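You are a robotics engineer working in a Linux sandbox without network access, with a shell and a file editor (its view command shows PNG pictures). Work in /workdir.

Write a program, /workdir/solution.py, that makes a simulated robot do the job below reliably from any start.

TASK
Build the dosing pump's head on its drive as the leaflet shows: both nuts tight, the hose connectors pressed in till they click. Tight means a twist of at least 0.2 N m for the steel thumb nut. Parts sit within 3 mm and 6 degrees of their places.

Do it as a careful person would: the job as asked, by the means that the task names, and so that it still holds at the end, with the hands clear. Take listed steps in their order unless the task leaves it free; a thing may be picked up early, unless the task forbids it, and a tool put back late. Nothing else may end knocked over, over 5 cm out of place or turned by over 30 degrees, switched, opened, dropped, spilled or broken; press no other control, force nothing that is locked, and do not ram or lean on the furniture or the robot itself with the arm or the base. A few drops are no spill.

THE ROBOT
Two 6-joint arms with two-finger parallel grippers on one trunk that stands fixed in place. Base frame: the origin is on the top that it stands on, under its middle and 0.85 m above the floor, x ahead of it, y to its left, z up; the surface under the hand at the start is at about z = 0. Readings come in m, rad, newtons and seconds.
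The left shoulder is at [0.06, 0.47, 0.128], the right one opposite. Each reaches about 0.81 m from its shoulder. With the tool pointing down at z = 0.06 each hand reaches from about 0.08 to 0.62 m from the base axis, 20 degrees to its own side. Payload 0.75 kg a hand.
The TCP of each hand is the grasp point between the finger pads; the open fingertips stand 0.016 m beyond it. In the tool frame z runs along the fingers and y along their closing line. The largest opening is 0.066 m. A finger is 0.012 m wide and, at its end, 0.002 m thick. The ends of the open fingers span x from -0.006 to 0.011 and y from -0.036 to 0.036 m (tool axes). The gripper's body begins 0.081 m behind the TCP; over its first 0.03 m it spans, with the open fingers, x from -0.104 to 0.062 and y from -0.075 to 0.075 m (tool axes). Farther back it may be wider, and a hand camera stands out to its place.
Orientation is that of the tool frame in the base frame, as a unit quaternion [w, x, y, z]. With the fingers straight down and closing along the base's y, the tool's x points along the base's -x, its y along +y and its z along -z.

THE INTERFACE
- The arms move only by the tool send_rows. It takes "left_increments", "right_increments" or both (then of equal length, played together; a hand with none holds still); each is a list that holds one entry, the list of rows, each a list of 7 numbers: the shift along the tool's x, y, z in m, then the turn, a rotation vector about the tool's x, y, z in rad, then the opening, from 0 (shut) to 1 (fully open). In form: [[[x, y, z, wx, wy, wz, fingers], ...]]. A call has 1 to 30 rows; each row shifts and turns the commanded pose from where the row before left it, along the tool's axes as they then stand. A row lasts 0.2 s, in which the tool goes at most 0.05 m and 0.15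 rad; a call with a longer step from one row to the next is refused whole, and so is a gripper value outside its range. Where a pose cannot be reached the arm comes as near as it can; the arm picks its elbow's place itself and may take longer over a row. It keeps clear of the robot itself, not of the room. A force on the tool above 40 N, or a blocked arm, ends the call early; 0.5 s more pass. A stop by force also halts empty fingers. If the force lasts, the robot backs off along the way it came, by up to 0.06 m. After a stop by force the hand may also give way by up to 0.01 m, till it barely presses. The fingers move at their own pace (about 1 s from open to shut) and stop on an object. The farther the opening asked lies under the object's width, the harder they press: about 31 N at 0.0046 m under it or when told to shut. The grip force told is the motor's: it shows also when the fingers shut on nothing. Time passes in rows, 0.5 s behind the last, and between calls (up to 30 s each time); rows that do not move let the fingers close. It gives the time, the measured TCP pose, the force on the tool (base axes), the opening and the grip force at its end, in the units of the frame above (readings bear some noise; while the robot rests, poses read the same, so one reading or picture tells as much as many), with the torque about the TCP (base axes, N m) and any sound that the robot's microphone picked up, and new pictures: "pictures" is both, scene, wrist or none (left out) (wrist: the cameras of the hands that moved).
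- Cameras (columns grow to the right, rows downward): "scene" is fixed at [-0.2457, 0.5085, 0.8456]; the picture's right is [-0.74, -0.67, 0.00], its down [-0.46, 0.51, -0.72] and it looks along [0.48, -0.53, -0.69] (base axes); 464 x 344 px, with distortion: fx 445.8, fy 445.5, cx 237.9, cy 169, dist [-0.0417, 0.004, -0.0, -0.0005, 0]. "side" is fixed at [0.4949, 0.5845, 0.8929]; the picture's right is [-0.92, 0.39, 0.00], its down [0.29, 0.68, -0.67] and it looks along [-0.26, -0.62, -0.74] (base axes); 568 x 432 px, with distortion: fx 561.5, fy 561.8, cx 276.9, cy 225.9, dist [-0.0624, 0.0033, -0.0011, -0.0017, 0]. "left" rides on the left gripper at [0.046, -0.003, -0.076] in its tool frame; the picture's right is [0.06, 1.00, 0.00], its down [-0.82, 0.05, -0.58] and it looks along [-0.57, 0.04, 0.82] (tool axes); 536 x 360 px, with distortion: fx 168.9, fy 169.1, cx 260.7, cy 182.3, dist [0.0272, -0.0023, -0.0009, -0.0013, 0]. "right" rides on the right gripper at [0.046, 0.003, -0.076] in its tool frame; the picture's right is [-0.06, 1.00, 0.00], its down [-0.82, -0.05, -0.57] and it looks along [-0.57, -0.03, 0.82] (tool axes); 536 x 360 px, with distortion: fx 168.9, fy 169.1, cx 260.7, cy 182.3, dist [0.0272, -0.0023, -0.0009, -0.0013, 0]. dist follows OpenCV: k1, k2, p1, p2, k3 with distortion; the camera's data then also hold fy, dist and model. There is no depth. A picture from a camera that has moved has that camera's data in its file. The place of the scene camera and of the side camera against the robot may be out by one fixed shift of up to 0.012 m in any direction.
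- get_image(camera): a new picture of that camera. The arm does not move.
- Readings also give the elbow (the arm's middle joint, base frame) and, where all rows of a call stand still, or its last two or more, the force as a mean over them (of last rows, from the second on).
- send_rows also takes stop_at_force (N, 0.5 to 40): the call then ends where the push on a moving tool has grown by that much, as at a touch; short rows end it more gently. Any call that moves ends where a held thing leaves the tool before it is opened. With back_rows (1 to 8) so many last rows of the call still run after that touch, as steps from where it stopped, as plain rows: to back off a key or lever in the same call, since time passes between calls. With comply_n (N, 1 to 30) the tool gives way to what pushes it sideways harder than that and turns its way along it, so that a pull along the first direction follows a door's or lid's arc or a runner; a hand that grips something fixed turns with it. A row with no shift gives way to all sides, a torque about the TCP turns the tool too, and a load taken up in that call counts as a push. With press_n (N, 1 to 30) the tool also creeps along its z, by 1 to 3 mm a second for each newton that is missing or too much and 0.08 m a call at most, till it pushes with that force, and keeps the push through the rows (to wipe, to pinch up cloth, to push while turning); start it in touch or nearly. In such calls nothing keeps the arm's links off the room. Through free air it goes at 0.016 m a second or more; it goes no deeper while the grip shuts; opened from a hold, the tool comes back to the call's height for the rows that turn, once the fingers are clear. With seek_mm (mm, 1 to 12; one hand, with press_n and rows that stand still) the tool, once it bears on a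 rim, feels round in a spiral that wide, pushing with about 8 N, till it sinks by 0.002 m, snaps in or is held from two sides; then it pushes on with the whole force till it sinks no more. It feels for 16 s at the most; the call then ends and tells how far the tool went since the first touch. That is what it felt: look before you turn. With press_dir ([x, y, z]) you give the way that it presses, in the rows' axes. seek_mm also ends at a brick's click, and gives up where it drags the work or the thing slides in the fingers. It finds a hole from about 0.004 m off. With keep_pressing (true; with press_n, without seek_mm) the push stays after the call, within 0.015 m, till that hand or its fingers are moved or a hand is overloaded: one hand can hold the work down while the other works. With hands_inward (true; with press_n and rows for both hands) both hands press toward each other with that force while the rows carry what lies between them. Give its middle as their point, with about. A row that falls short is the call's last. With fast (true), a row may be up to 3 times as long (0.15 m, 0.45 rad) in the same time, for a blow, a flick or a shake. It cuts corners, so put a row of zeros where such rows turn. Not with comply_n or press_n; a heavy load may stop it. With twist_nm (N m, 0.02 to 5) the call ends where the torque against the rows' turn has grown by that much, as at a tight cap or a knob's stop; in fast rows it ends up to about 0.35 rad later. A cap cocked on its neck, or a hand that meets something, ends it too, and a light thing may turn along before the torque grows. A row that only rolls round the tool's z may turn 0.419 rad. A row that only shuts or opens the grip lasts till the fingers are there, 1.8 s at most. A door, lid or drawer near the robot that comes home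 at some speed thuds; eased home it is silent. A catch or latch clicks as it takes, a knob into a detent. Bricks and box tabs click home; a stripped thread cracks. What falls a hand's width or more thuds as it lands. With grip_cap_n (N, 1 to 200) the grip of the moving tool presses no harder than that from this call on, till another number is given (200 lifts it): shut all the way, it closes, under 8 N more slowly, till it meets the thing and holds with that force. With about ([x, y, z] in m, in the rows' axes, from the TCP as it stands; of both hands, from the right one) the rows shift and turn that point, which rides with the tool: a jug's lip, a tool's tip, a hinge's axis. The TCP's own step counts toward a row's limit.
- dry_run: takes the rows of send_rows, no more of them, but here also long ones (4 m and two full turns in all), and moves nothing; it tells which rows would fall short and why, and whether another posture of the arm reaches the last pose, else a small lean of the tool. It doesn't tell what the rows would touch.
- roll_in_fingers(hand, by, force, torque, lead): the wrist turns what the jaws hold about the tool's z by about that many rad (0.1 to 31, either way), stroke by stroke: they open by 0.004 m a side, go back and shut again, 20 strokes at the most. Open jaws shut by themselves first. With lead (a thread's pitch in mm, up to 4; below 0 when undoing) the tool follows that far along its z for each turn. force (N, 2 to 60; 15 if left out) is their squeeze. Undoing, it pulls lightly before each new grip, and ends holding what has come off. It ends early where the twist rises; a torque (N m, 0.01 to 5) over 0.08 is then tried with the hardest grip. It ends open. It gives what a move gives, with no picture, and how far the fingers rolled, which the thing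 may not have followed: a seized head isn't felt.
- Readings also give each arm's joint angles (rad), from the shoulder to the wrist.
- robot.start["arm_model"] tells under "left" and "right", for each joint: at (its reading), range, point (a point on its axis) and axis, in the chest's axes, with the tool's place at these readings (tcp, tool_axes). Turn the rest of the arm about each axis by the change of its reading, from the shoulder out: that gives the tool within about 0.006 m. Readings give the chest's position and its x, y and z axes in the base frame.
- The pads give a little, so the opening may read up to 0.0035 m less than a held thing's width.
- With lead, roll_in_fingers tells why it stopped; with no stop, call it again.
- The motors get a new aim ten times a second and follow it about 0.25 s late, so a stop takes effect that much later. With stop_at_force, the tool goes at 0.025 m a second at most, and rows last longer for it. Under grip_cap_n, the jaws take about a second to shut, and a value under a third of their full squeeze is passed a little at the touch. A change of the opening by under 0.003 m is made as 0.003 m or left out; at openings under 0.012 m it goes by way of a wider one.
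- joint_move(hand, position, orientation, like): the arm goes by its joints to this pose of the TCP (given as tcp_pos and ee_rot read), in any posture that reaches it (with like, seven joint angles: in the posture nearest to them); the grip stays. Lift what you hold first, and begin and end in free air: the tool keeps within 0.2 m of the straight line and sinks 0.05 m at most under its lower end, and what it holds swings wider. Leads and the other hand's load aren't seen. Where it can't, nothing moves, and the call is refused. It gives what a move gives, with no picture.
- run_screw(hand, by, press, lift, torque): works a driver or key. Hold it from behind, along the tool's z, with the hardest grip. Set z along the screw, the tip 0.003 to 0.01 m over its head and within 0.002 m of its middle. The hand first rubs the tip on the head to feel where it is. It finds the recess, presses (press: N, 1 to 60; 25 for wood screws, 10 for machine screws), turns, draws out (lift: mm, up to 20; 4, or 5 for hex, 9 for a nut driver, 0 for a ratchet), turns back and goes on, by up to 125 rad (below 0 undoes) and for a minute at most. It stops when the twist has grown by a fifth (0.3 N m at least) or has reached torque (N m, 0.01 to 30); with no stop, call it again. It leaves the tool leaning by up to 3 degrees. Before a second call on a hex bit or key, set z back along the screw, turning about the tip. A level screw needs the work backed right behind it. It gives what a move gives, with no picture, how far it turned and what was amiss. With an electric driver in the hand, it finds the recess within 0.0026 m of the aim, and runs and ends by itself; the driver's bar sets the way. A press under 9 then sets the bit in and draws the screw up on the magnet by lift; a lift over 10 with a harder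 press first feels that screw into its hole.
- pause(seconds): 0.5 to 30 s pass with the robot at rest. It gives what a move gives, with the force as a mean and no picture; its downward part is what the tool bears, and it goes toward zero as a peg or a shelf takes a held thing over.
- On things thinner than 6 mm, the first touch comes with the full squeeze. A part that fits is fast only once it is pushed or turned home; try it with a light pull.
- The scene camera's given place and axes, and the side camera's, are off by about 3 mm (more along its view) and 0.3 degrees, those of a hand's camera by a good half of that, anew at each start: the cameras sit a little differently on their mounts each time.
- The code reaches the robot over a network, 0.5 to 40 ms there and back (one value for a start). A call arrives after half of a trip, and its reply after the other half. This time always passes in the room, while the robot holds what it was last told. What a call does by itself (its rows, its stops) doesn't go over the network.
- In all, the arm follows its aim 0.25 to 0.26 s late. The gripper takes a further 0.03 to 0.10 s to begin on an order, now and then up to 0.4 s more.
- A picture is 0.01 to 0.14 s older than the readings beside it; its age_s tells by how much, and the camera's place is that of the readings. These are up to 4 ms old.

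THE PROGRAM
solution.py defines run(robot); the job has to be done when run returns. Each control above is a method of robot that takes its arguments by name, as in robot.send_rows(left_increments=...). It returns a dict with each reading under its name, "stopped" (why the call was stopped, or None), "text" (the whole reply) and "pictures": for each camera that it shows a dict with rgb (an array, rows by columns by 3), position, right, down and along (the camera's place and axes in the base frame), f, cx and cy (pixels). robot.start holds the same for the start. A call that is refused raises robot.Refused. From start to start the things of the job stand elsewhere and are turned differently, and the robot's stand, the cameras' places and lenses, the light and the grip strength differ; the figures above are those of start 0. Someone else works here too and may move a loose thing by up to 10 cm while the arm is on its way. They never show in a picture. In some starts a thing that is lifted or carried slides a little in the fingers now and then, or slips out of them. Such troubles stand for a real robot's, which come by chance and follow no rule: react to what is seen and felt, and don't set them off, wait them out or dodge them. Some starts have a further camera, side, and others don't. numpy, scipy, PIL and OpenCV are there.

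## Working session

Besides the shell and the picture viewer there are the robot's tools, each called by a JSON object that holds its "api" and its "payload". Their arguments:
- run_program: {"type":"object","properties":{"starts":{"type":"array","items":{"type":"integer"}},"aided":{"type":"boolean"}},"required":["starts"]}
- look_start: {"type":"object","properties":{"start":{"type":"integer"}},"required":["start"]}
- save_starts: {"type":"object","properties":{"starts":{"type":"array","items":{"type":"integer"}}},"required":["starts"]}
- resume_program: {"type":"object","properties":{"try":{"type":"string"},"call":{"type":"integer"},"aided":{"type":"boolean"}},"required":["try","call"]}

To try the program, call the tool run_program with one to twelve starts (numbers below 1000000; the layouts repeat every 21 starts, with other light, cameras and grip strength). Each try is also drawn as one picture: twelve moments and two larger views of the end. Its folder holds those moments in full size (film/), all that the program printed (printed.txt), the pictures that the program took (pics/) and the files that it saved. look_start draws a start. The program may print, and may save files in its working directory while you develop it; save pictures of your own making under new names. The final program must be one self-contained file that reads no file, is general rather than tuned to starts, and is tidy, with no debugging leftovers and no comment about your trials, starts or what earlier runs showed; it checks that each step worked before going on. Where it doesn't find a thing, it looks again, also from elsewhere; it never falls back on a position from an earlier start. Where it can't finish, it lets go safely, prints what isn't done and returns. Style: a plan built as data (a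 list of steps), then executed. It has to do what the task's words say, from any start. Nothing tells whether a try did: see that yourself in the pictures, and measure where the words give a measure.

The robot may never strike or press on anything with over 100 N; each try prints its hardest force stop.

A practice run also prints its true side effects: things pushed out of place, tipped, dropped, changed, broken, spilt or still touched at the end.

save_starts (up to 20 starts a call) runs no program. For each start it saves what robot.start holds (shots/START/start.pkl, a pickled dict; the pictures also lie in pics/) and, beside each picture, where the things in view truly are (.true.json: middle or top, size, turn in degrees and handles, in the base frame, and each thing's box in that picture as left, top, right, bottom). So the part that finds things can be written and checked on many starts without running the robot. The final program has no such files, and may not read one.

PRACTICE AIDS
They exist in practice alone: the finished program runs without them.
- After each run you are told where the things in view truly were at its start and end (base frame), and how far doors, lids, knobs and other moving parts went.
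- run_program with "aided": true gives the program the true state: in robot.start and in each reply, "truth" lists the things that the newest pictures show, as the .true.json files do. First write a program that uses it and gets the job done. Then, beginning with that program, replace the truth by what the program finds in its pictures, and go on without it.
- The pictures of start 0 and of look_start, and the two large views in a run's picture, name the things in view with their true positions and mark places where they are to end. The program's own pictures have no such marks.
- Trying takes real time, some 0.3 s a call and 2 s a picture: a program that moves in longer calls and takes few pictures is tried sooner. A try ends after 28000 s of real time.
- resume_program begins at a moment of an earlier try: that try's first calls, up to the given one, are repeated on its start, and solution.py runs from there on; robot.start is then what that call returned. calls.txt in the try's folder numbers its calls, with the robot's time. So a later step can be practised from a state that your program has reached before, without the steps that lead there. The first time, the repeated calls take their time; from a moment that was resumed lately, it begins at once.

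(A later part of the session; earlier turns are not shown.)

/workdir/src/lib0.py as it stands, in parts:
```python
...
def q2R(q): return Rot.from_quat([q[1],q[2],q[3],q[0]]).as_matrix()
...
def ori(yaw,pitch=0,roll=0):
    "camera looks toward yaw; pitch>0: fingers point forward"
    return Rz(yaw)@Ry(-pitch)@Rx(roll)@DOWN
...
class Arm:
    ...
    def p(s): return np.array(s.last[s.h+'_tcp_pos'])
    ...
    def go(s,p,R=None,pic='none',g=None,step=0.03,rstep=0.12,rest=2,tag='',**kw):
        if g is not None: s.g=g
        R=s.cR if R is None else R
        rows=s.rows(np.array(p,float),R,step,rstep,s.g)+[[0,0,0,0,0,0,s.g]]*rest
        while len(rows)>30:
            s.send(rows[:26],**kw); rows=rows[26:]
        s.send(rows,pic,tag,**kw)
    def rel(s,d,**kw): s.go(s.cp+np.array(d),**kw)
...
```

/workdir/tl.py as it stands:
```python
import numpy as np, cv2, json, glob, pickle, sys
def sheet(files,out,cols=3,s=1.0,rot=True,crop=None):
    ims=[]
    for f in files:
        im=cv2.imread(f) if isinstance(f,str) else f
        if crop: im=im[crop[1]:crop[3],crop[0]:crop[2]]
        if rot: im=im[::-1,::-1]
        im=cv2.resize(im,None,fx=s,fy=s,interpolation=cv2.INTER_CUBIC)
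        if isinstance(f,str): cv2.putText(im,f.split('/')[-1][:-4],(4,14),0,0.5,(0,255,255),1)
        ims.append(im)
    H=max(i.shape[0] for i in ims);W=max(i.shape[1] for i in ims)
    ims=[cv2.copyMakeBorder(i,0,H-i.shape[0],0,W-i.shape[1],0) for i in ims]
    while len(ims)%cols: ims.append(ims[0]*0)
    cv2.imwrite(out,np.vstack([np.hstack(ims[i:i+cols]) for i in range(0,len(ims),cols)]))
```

View /workdir/v/a.png

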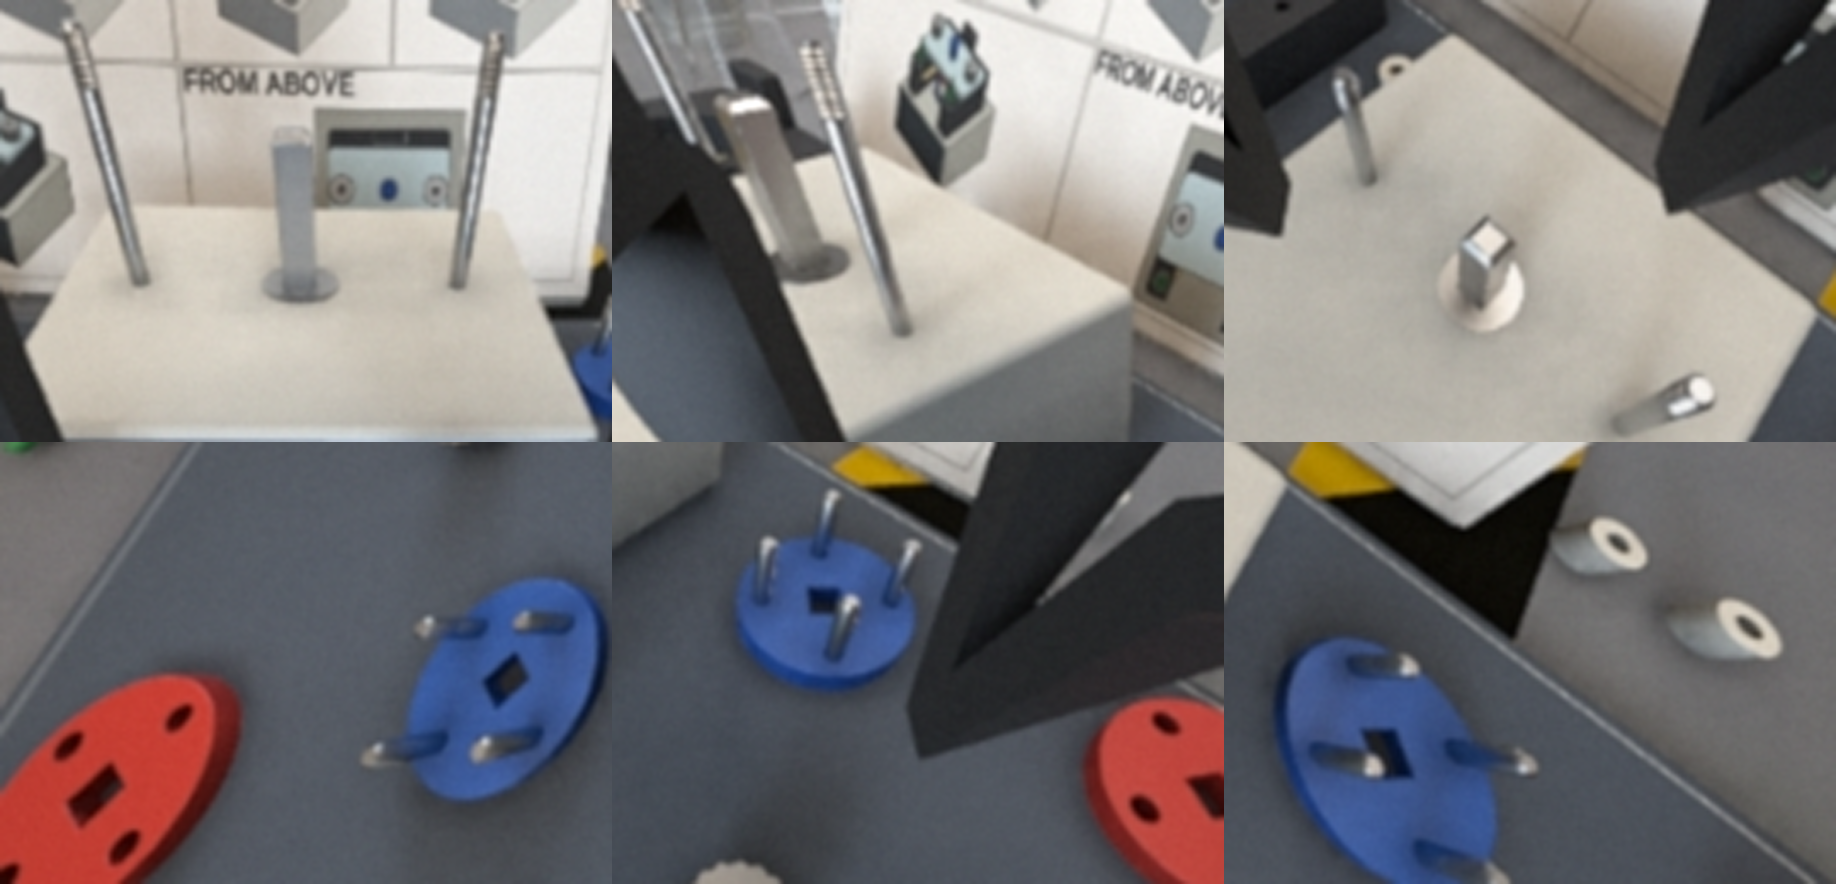

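View /workdir/v/b.png

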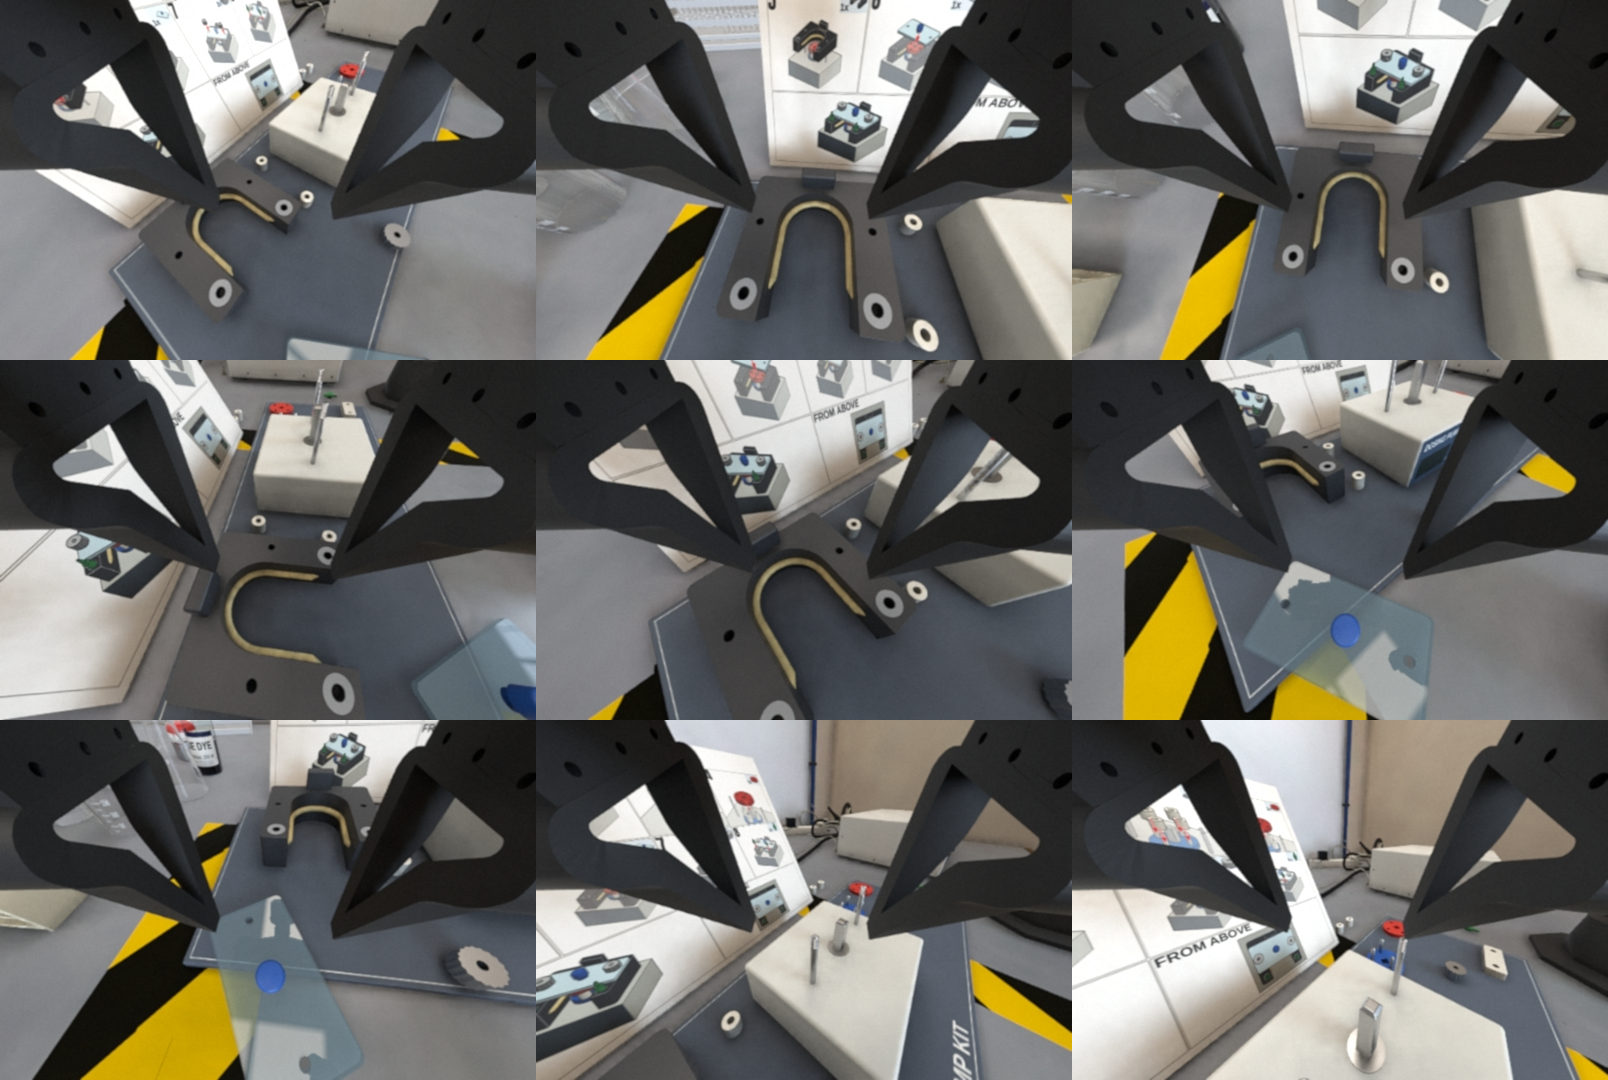

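```bash
cd /workdir; cat > cam.py <<'EOF'
from kin import *
from tl import *
class View:
    def __init__(s,pic):
        s.rgb=pic['rgb']; s.img=s.rgb.astype(np.float32); s.f=np.array([pic['f'],pic['fy']]); s.c=np.array([pic['cx'],pic['cy']]); s.d=np.array(pic['dist'])
        u,_,v=np.linalg.svd(np.array([pic['right'],pic['down'],pic['along']]).T); s.R0=u@v; s.p0=np.array(pic['position']); s.R=s.R0.copy(); s.p=s.p0.copy()
    def proj(s,P,R=None,p=None):
        R=s.R if R is None else R; p=s.p if p is None else p
        X=(np.asarray(P)-p)@R; z=np.maximum(X[...,2],1e-3); x=X[...,0]/z;y=X[...,1]/z; r=np.minimum(x*x+y*y,6); k=1+s.d[0]*r+s.d[1]*r*r
        return np.stack([x*k+2*s.d[2]*x*y+s.d[3]*(r+2*x*x),y*k+s.d[2]*(r+2*y*y)+2*s.d[3]*x*y],-1)*s.f+s.c
    def ray(s,uv):
        uv=np.asarray(uv,float).reshape(-1,1,2)
        K=np.array([[s.f[0],0,s.c[0]],[0,s.f[1],s.c[1]],[0,0,1]])
        x=cv2.undistortPoints(uv,K,s.d).reshape(-1,2); d=np.c_[x,np.ones(len(x))]@s.R.T
        return d/np.linalg.norm(d,axis=1)[:,None]
    def hit(s,uv,z):
        d=s.ray(uv); return s.p+d*((z-s.p[2])/d[:,2])[:,None]
def draw(v,pts,s=1,col=(0,255,0),im=None,r=0):
    if im is None: im=cv2.resize(v.rgb[:,:,::-1].copy(),None,fx=s,fy=s,interpolation=cv2.INTER_CUBIC)
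    for u in (np.asarray(pts)+0.5)*s-0.5:
        if abs(u).max()<1e4: cv2.circle(im,(int(round(u[0])),int(round(u[1]))),r,col,-1)
    return im
def seg(a,b,n=30): return np.linspace(a,b,n)
def rect(c,hx,hy,z,n=40):
    C=[(c[0]+sx*hx,c[1]+sy*hy,z) for sx,sy in[(-1,-1),(1,-1),(1,1),(-1,1)]]
    return np.vstack([seg(C[i],C[(i+1)%4],n) for i in range(4)])
def views(run):
    L=pickle.load(open(glob.glob(f'runs/{run}*/log.pkl')[0],'rb'))
    V={}
    for i,l in enumerate(L):
        if l['h'] in l['r'].get('pictures',{}):
            v=View(l['r']['pictures'][l['h']]); v.l=l; v.h=l['h']; V[i]=v
    return L,V
EOF
python3 -c "
from cam import *
L,V=views('005')
P=np.vstack([rect((0.323,-0.087),0.07,0.075,0.068),rect((0.308,-0.087),0.125,0.31,0.008,150)])
sheet([draw(V[i],V[i].proj(P)) for i in [2,48,52,54,63,77]],'v/a.png',3,1)
"
```

```text
(no output)
```

View /workdir/v/a.png

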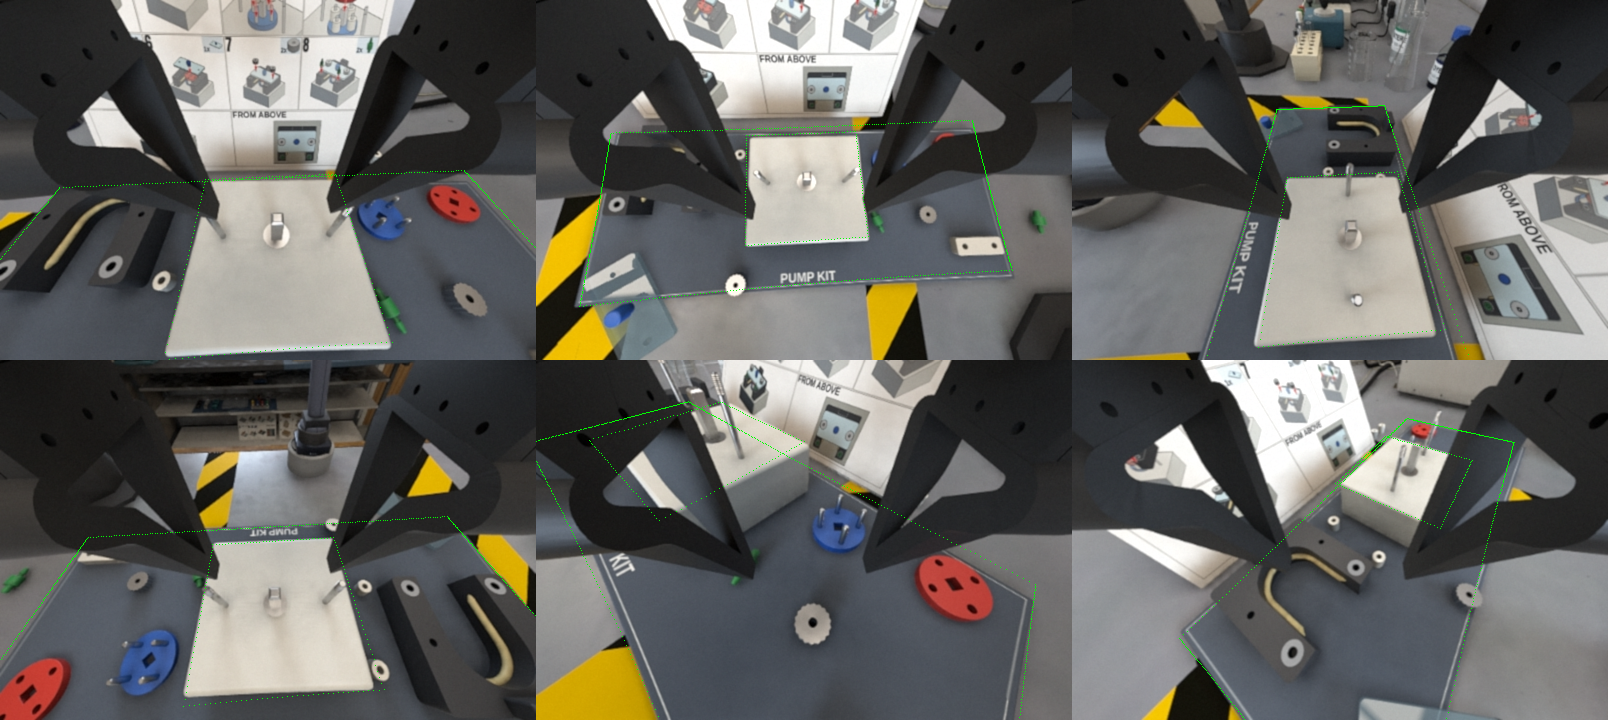

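```bash
cd /workdir
cat > src/e2.py <<'EOF'
def main(robot):
    a=Arm(robot,'right'); b=Arm(robot,'left')
    a.go([0.30,-0.3,0.25],ori(0))
    a.go([0.30,-0.09,0.28],ori(0,40))
    for g in (1,0.75,0.5,0.25,0.0,1):
        a.rel([0,0,0],g=g,rest=7,pic='wrist',tag='open')
    a.go([0.25,-0.06,0.25],ori(0))
    b.go([0.3,0.35,0.3],ori(-45))
    b.go([0.25,0.14,0.29],ori(-90,55),pic='wrist',tag='grip')
    for yaw in (45,90,180-45):
        a.go([0.25,-0.06,0.25],ori(yaw),tag='turn')
        b.rel([0,0,0],pic='wrist',tag='grip')
    a.go([0.25,-0.06,0.25],ori(90),g=0.3,rest=5,tag='turn')
    b.rel([0,0,0],pic='wrist',tag='grip')
    a.go([0.25,-0.06,0.25],ori(0),g=1,tag='turn')
    b.go([0.3,0.2,0.28],ori(-45))
    # close-ups
    def around(arm,c,z,views,tag):
        for yaw,pitch in views:
            arm.go([c[0],c[1],z],ori(yaw,pitch),pic='wrist',tag=tag)
        arm.rel([0,0,0.08])
    a.go([0.37,-0.25,0.22],ori(45))
    around(a,(0.369,-0.229),0.075,[(45,0),(90,0),(90,-15),(70,25),(20,0)],'rotor')
    around(a,(0.391,-0.339),0.045,[(20,0),(60,0),(90,-15),(60,30)],'disc')
    around(a,(0.487,-0.305),0.042,[(30,0),(30,30),(80,0)],'roller')
    around(a,(0.282,-0.273),0.05,[(30,0),(30,30),(80,0),(80,-15)],'nut')
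    around(a,(0.274,-0.215),0.07,[(90,0),(60,20)],'conn')
    a.go([0.25,-0.35,0.18],ori(0))
    around(a,(0.265,-0.44),0.045,[(-10,0)],'conn')
    a.go([0.25,-0.35,0.18],ori(0))
    around(a,(0.21,-0.345),0.06,[(0,0),(60,0),(100,0)],'block')
    a.go([0.323,-0.12,0.2],ori(45))
    around(a,(0.335,-0.087),0.152,[(0,0),(90,0),(45,30),(90,40),(0,40),(180-45,0)],'drive')
    a.go([0.25,-0.3,0.25],ori(0))
    b.go([0.355,0.113,0.2],ori(-45))
    around(b,(0.36,0.113),0.1,[(0,0),(0,30),(-45,30),(-90,0),(-90,30),(-135,0),(-170,0)],'cass')
    b.go([0.2,0.15,0.2],ori(-45))
    around(b,(0.177,0.149),0.075,[(-60,0),(-60,25),(0,0),(-120,0)],'cover')
EOF
cat src/lib0.py src/e2.py > solution.py
```

```text
(no output)
```

{"api": "run_program", "payload": {"starts": [21]}}

```text
start 21: the program ran to its end; ended at 181 s after 77 calls; force stops 0; side effects: none; picture: runs/006_start21/film.png
truly, at the start (base frame, m): pump drive middle [0.323, -0.087, 0.067], turned -90.0 degrees; pump rotor middle [0.369, -0.229, 0.025], turned -45.0 degrees; pump roller middle [0.301, 0.029, 0.017], turned -4.0 degrees; pump roller middle [0.385, 0.016, 0.017], turned -99.0 degrees; pump roller middle [0.487, -0.305, 0.009], turned 10.0 degrees; pump roller middle [0.488, -0.27, 0.009], turned -25.0 degrees; rotor disc middle [0.391, -0.339, 0.013], turned 145.0 degrees; tube cassette middle [0.355, 0.113, 0.038], turned -90.0 degrees; pump cover middle [0.177, 0.149, 0.021], turned 30.0 degrees; steel thumb nut middle [0.199, 0.011, 0.016], turned -22.0 degrees; hose connector middle [0.274, -0.198, 0.015], turned -74.0 degrees; steel thumb nut middle [0.282, -0.273, 0.016], turned -180.0 degrees; hose connector middle [0.265, -0.463, 0.007], turned 175.0 degrees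; water bottle cap middle [0.52, 0.49, 0.164], turned -85.0 degrees; small beaker middle [0.39, 0.495, 0.034], turned -120.0 degrees; lab beaker middle [0.38, 0.39, 0.048], turned -70.0 degrees
truly, at the end (base frame, m): pump drive middle [0.323, -0.087, 0.067], turned -90.0 degrees; pump rotor middle [0.369, -0.229, 0.025], turned -45.0 degrees; pump roller middle [0.301, 0.029, 0.017], turned -4.0 degrees; pump roller middle [0.385, 0.016, 0.017], turned -99.0 degrees; pump roller middle [0.487, -0.305, 0.009], turned 10.0 degrees; pump roller middle [0.488, -0.27, 0.009], turned -25.0 degrees; rotor disc middle [0.391, -0.339, 0.013], turned 145.0 degrees; tube cassette middle [0.355, 0.113, 0.038], turned -90.0 degrees; pump cover middle [0.101, 0.196, 0.013], turned 17.0 degrees; steel thumb nut middle [0.199, 0.011, 0.016], turned -22.0 degrees; hose connector middle [0.274, -0.198, 0.015], turned -74.0 degrees; steel thumb nut middle [0.282, -0.273, 0.016], turned -180.0 degrees; hose connector middle [0.265, -0.463, 0.007], turned 175.0 degrees; blank tube middle [0.222, 0.377, 0.055], turned -90.0 degrees; sample tube middle [0.222, 0.429, 0.055], turned -90.0 degrees; pump kit board middle [0.308, -0.087, 0.01], turned -90.0 degrees
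.4 -3.  -2.8] [-0.68 -0.16  0.18] F [-5.37, -7.11, -3.32] op 0.066 0.0
54 drive p [337.4 -90.6 150.6] err [ 2.4 -3.6 -1.4] [-0.57 -0.23  0.  ] F [-4.7, -6.41, -0.68] op 0.066 0.0
55 drive p [336.5 -88.7 149.7] err [ 1.5 -1.7 -2.3] [-0.73 -0.41 -0.16] F [-2.14, -3.81, -0.51] op 0.066 0.1
56 drive p [337.8 -87.3 142.9] err [ 2.8 -0.3 -9.1] [-1.4   0.36 -0.17] F [5.76, 7.91, 0.43] op 0.066 0.0
57 drive p [333.9 -89.3 149.7] err [-1.1 -2.3 -2.3] [-0.82 -0.26  0.25] F [-6.18, -4.77, -1.18] op 0.066 0.0
58 drive p [336.6 -90.4 148.8] err [ 1.6 -3.4 -3.2] [-0.91  0.01  0.16] F [-2.48, -7.82, -0.91] op 0.066 0.0
59 drive p [336.6 -89.6 149.4] err [ 1.6 -2.6 -2.6] [-0.9  -0.37 -0.18] F [-6.15, -8.94, -3.0] op 0.066 0.1
60  p [336.  -88.4 230.7] err [ 1.  -1.4 -1.3] [-0.9  -0.37 -0.03] F [-6.34, -9.8, -4.95] op 0.066 0.0
61  p [ 252.6 -297.2  249.4] err [ 2.6  2.8 -0.6] [-0.57 -0.34  0.46] F [4.89, 4.46, 2.59] op 0.066 0.0
62  p [356.1 116.5 196.6] err [ 1.1  3.5 -3.4] [ 1.   -0.29 -0.18] F [-5.82, 7.15, -2.96] op 0.066 0.1
63 cass p [360.3 113.3 102.2] err [0.3 0.3 2.2] [ 0.69 -0.46 -0.23] F [0.65, -1.08, 3.41] op 0.066 0.1
64 cass p [361.7 115.8  90.6] err [ 1.7  2.8 -9.4] [1.61 0.45 0.19] F [4.86, -9.11, -1.34] op 0.066 0.1
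65 cass p [362.6 114.9  91.4] err [ 2.6  1.9 -8.6] [ 1.42 -0.16  0.22] F [5.32, -7.5, -1.54] op 0.066 0.1
66 cass p [360.9 116.6  98.3] err [ 0.9  3.6 -1.7] [ 0.81 -0.32  0.32] F [-5.81, 7.25, -0.93] op 0.066 0.1
67 cass p [362.5 115.   90.3] err [ 2.5  2.  -9.7] [1.44 0.45 0.13] F [7.54, -6.59, -1.63] op 0.066 0.0
68 cass p [360.9 116.1  98.3] err [ 0.9  3.1 -1.7] [ 0.69 -0.46  0.28] F [-6.19, 7.08, -1.35] op 0.066 0.1
69 cass p [361.1 115.9  98.3] err [ 1.1  2.9 -1.7] [ 0.73 -0.51  0.33] F [-3.6, 3.79, 0.38] op 0.066 0.0
70  p [362.4 115.  168.6] err [  2.4   2.  -11.4] [1.81 0.39 0.44] F [1.25, -0.96, -3.85] op 0.066 0.0
71  p [203.  149.7 193.5] err [ 3.  -0.3 -6.5] [ 1.21 -0.38  0.08] F [4.14, -8.48, 1.94] op 0.066 0.1
72 cover p [180.8 150.7  75.5] err [3.8 1.7 0.5] [ 0.31 -0.84  0.77] F [0.12, -0.71, 2.97] op 0.066 0.1
73 cover p [180.4 151.1  70.4] err [ 3.4  2.1 -4.6] [ 1.36 -0.82  0.41] F [2.56, -6.59, -1.44] op 0.066 0.0
74 cover p [179.1 152.1  73.3] err [ 2.1  3.1 -1.7] [ 0.92 -0.69 -0.23] F [-1.99, 5.57, -0.22] op 0.066 0.1
75 cover p [179.2 151.8  72.7] err [ 2.2  2.8 -2.3] [ 0.81 -0.72  0.26] F [-1.28, 3.34, -0.3] op 0.066 0.0
76  p [178.4 152.1 145.2] err [ 1.4  3.1 -9.8] [ 2.08 -0.39  0.16] F [0.6, -0.77, -4.52] op 0.066 0.1
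```

```bash
cd /workdir; python3 -c "
from cam import *
L,V=views('006')
def im(i):
    a=V[i].rgb[::-1,::-1,::-1].copy(); cv2.putText(a,str(i)+V[i].l['tag'],(4,14),0,0.5,(0,255,255),1); return a
print([(i,v.l['tag']) for i,v in V.items()])
g=[i for i in V if V[i].l['tag']=='grip']; o=[i for i in V if V[i].l['tag']=='open']
sheet([im(i) for i in g+[o[0],o[2],o[4],72]],'v/a.png',3,1.1,rot=False)
"
```

```text
[(2, 'open'), (3, 'open'), (4, 'open'), (5, 'open'), (6, 'open'), (7, 'open'), (10, 'grip'), (12, 'grip'), (14, 'grip'), (16, 'grip'), (18, 'grip'), (22, 'rotor'), (23, 'rotor'), (24, 'rotor'), (25, 'rotor'), (26, 'rotor'), (28, 'disc'), (29, 'disc'), (30, 'disc'), (31, 'disc'), (33, 'roller'), (34, 'roller'), (35, 'roller'), (37, 'nut'), (38, 'nut'), (39, 'nut'), (40, 'nut'), (42, 'conn'), (43, 'conn'), (46, 'conn'), (49, 'block'), (50, 'block'), (51, 'block'), (54, 'drive'), (55, 'drive'), (56, 'drive'), (57, 'drive'), (58, 'drive'), (59, 'drive'), (63, 'cass'), (64, 'cass'), (65, 'cass'), (66, 'cass'), (67, 'cass'), (68, 'cass'), (69, 'cass'), (72, 'cover'), (73, 'cover'), (74, 'cover'), (75, 'cover')]
```

View /workdir/v/a.png

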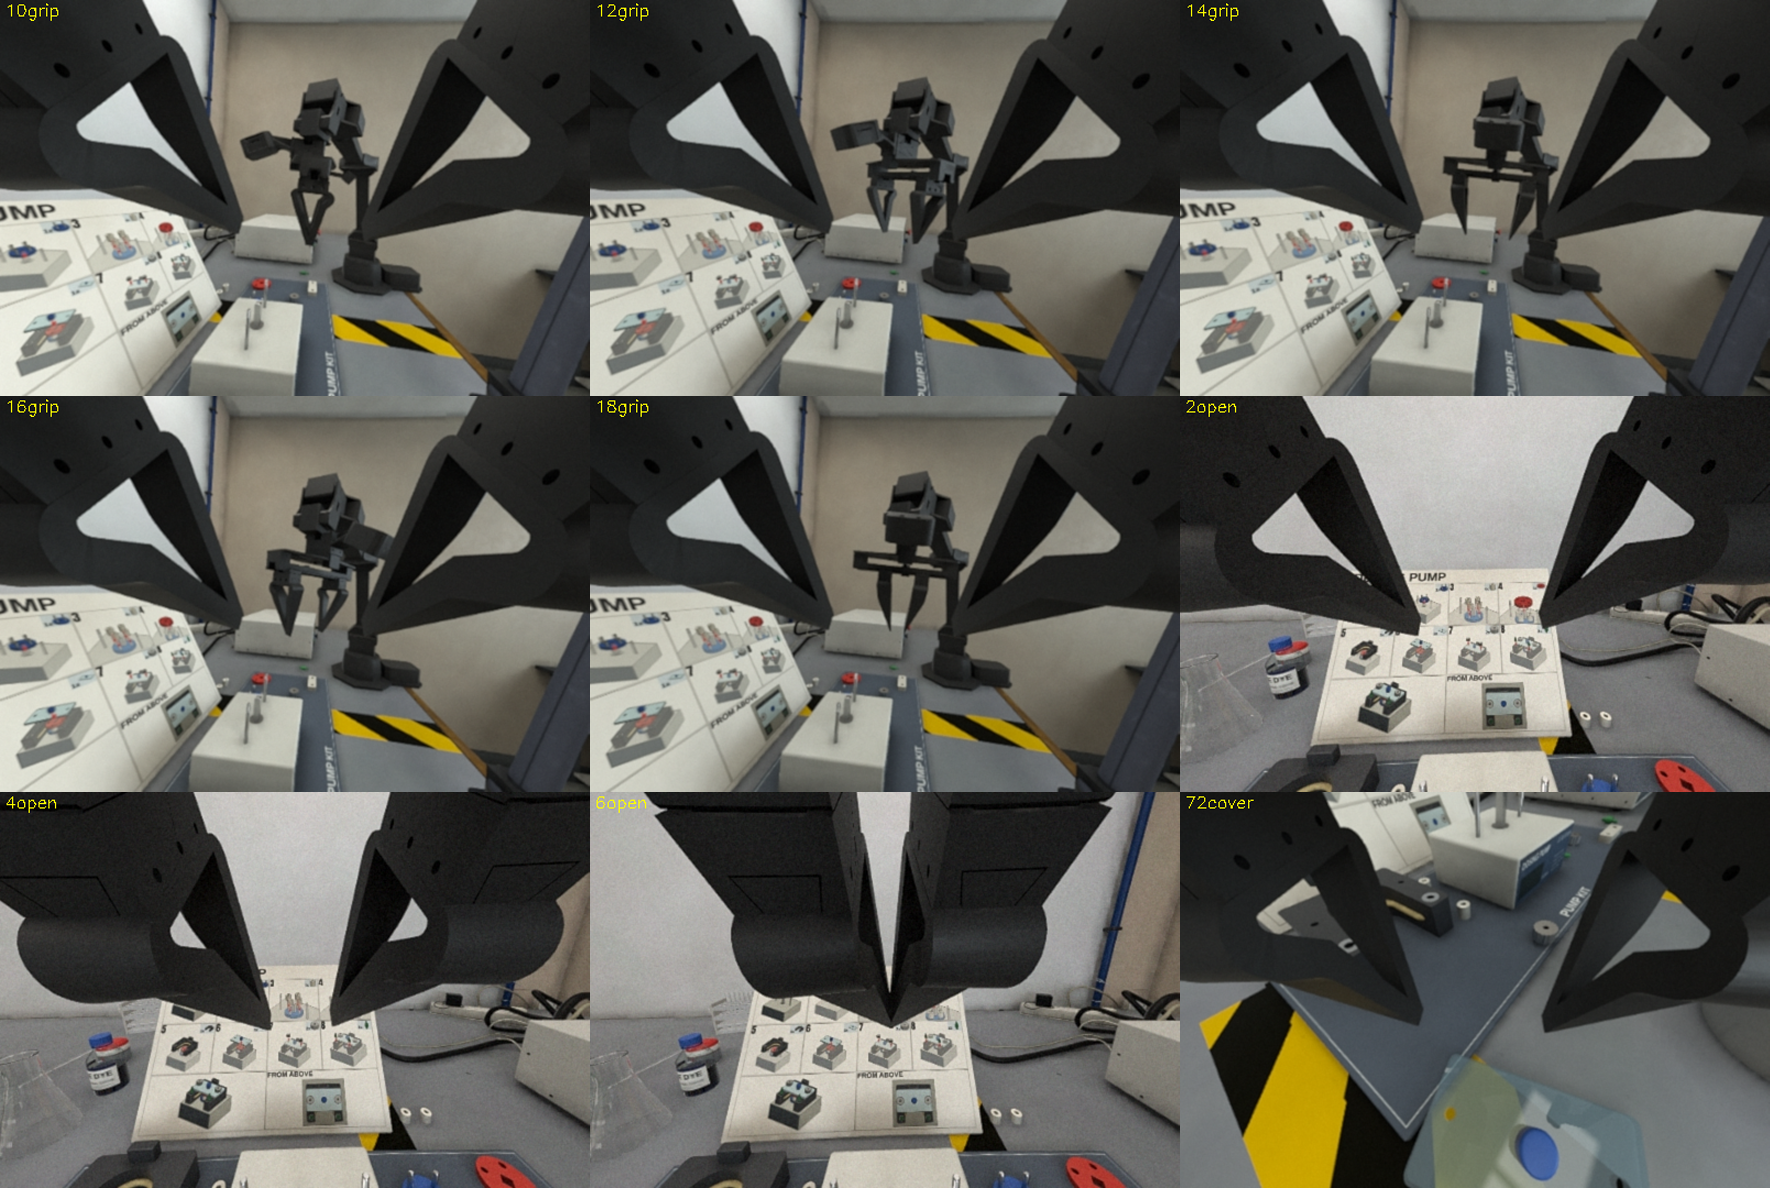

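```bash
cd /workdir; python3 -c "
from cam import *
L,V=views('006')
out=[]
for i,ax in((10,0),(14,1)):
    v=V[i]; r=v.l['r']; p=np.array(r['right_tcp_pos']); R=q2R(r['right_ee_rot'])
    a,z=np.meshgrid(np.arange(-140,100,0.33)/1000,np.arange(-230,50,0.33)/1000)
    P=p+a[...,None]*R[:,ax]+z[...,None]*R[:,2]
    uv=v.proj(P).astype(np.float32)
    im=cv2.remap(v.rgb[:,:,::-1].copy(),uv[...,0],uv[...,1],cv2.INTER_CUBIC)
    im=(255*(im/255.)**0.6).astype(np.uint8)
    for t in range(-140,100,20):
        x=int((t+140)/0.33); cv2.line(im,(x,0),(x,2000),(0,255,255),1); cv2.putText(im,str(t),(x+2,12),0,0.4,(0,0,255),1)
    for t in range(-220,50,20):
        y=int((t+230)/0.33); cv2.line(im,(0,y),(2000,y),(0,255,255),1); cv2.putText(im,str(t),(2,y-2),0,0.4,(0,0,255),1)
    out.append(im)
sheet(out,'v/a.png',2,1,rot=False)
v=V[2]; r=v.l['r']; p=np.array(r['right_tcp_pos']); R=q2R(r['right_ee_rot'])
print(R.T@(v.p-p),R.T@v.R)
sheet([(255*(V[i].rgb[::-1,::-1,::-1]/255.)**0.5).astype(np.uint8)[:240,:300] for i in (2,4)],'v/b.png',2,3,rot=False)
print([V[i].l['r']['right_opening'] for i in range(2,8)])
"
```

```text
[ 0.0472  0.0015 -0.0766] [[-0.0606 -0.8176 -0.5726]
 [ 0.9982 -0.0492 -0.0354]
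 [ 0.0007 -0.5737  0.8191]]
[0.066, 0.0499, 0.0329, 0.017, 0.0, 0.066]
```

View /workdir/v/a.png

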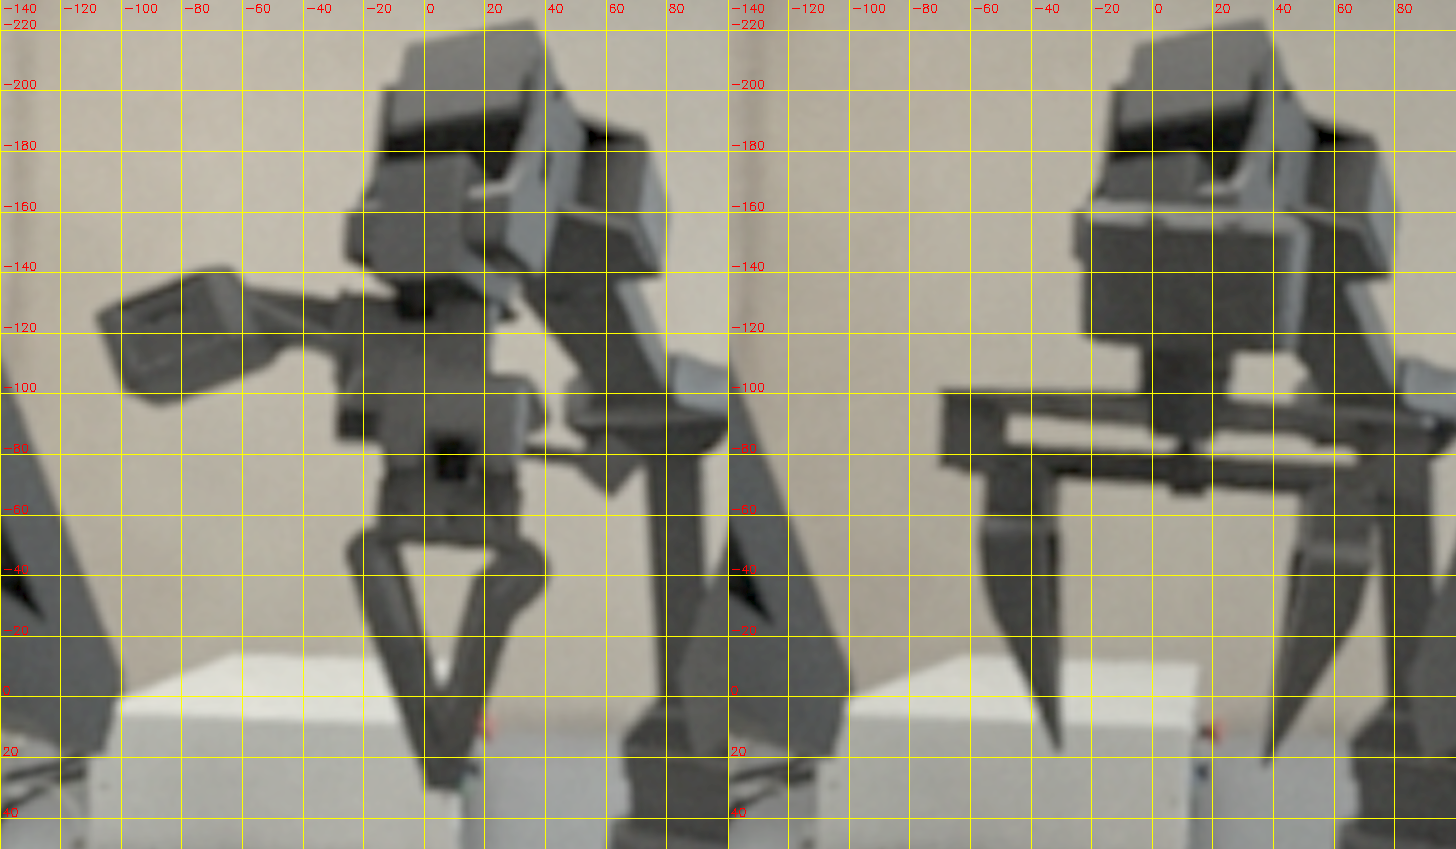

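View /workdir/v/b.png

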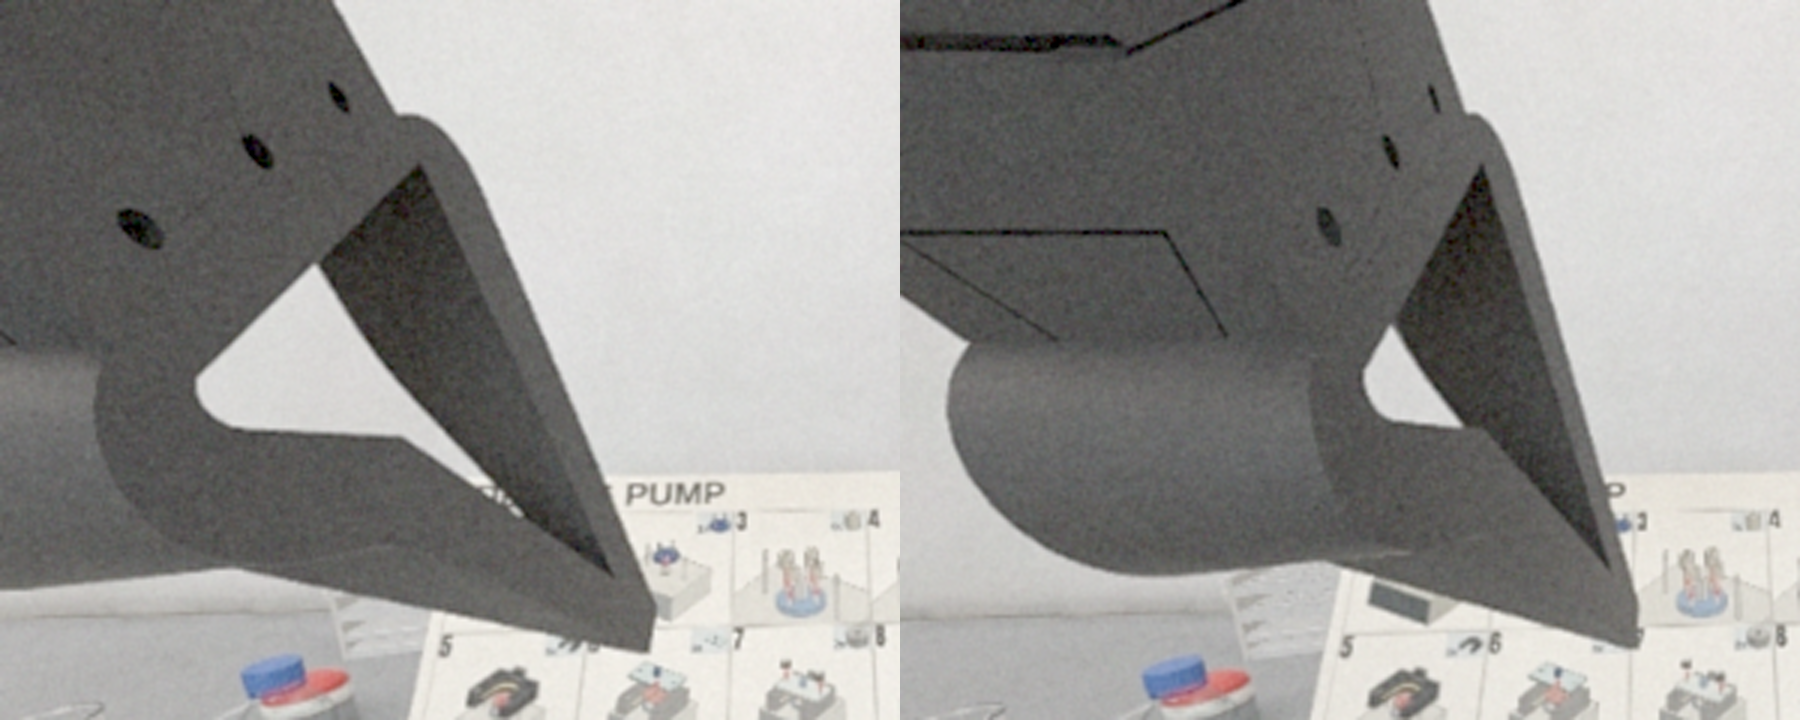

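```bash
cd /workdir
python3 -c "
from cam import *
L,V=views('006')
# triangulate finger corners from two openings (rotated picture coords x3)
pts={'tipfar':((657,607),(1638,607)),'tipnear':((651,653),(1634,648)),'vee':((613,576),(1608,571)),'holefar':((421,166),(1482,166)),'knee':((402,437),(1483,430)),'h1':((140,228),(1329,227)),'h2':((258,151),(1391,151)),'h3':((339,97),(1434,98)),'shoulder':((397,116),(1464,114)),'innerbulge':((95,400),(1309,400)),'holenear':((195,378),(1363,375))}
r=V[2].l['r']; p=np.array(r['right_tcp_pos']); R=q2R(r['right_ee_rot'])
v=V[2]; v.p=np.array([0.046,0.003,-0.076]); v.R=R.T@v.R
for k,(a,b) in pts.items():
    ua=np.array([535,359])-((np.array(a)+.5)/3-.5); ub=np.array([535,359])-((np.array(b)-[900,0]+.5)/3-.5)
    da,db=v.ray(ua)[0],v.ray(ub)[0]
    t=np.linalg.lstsq(np.c_[da,-db],[0,0.01655,0],rcond=None)[0]
    print(k,np.round((v.p+da*t[0])*1000,1))
def im(i):
    a=V[i].rgb[::-1,::-1,::-1][150:360,130:400].copy(); cv2.putText(a,str(i),(4,14),0,0.4,(0,255,255),1); return a
sheet([im(i) for i in [22,25,28,31,33,34,37,38,42,46,49,56]],'v/a.png',4,1.75,rot=False)
"
```

```text
tipfar [-3.1 34.3 18.3]
tipnear [ 5.4 35.2 21.6]
vee [-1.  37.2  1.8]
holefar [-19.5  41.7 -53.2]
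knee [  8.7  40.4 -41.5]
h1 [ 10.3  42.2 -60.4]
h2 [ -1.7  42.1 -60.3]
h3 [-14.   42.  -60.2]
shoulder [-21.4  42.4 -56.8]
innerbulge [ 20.5  42.5 -56. ]
holenear [ 15.9  42.2 -53.8]
```

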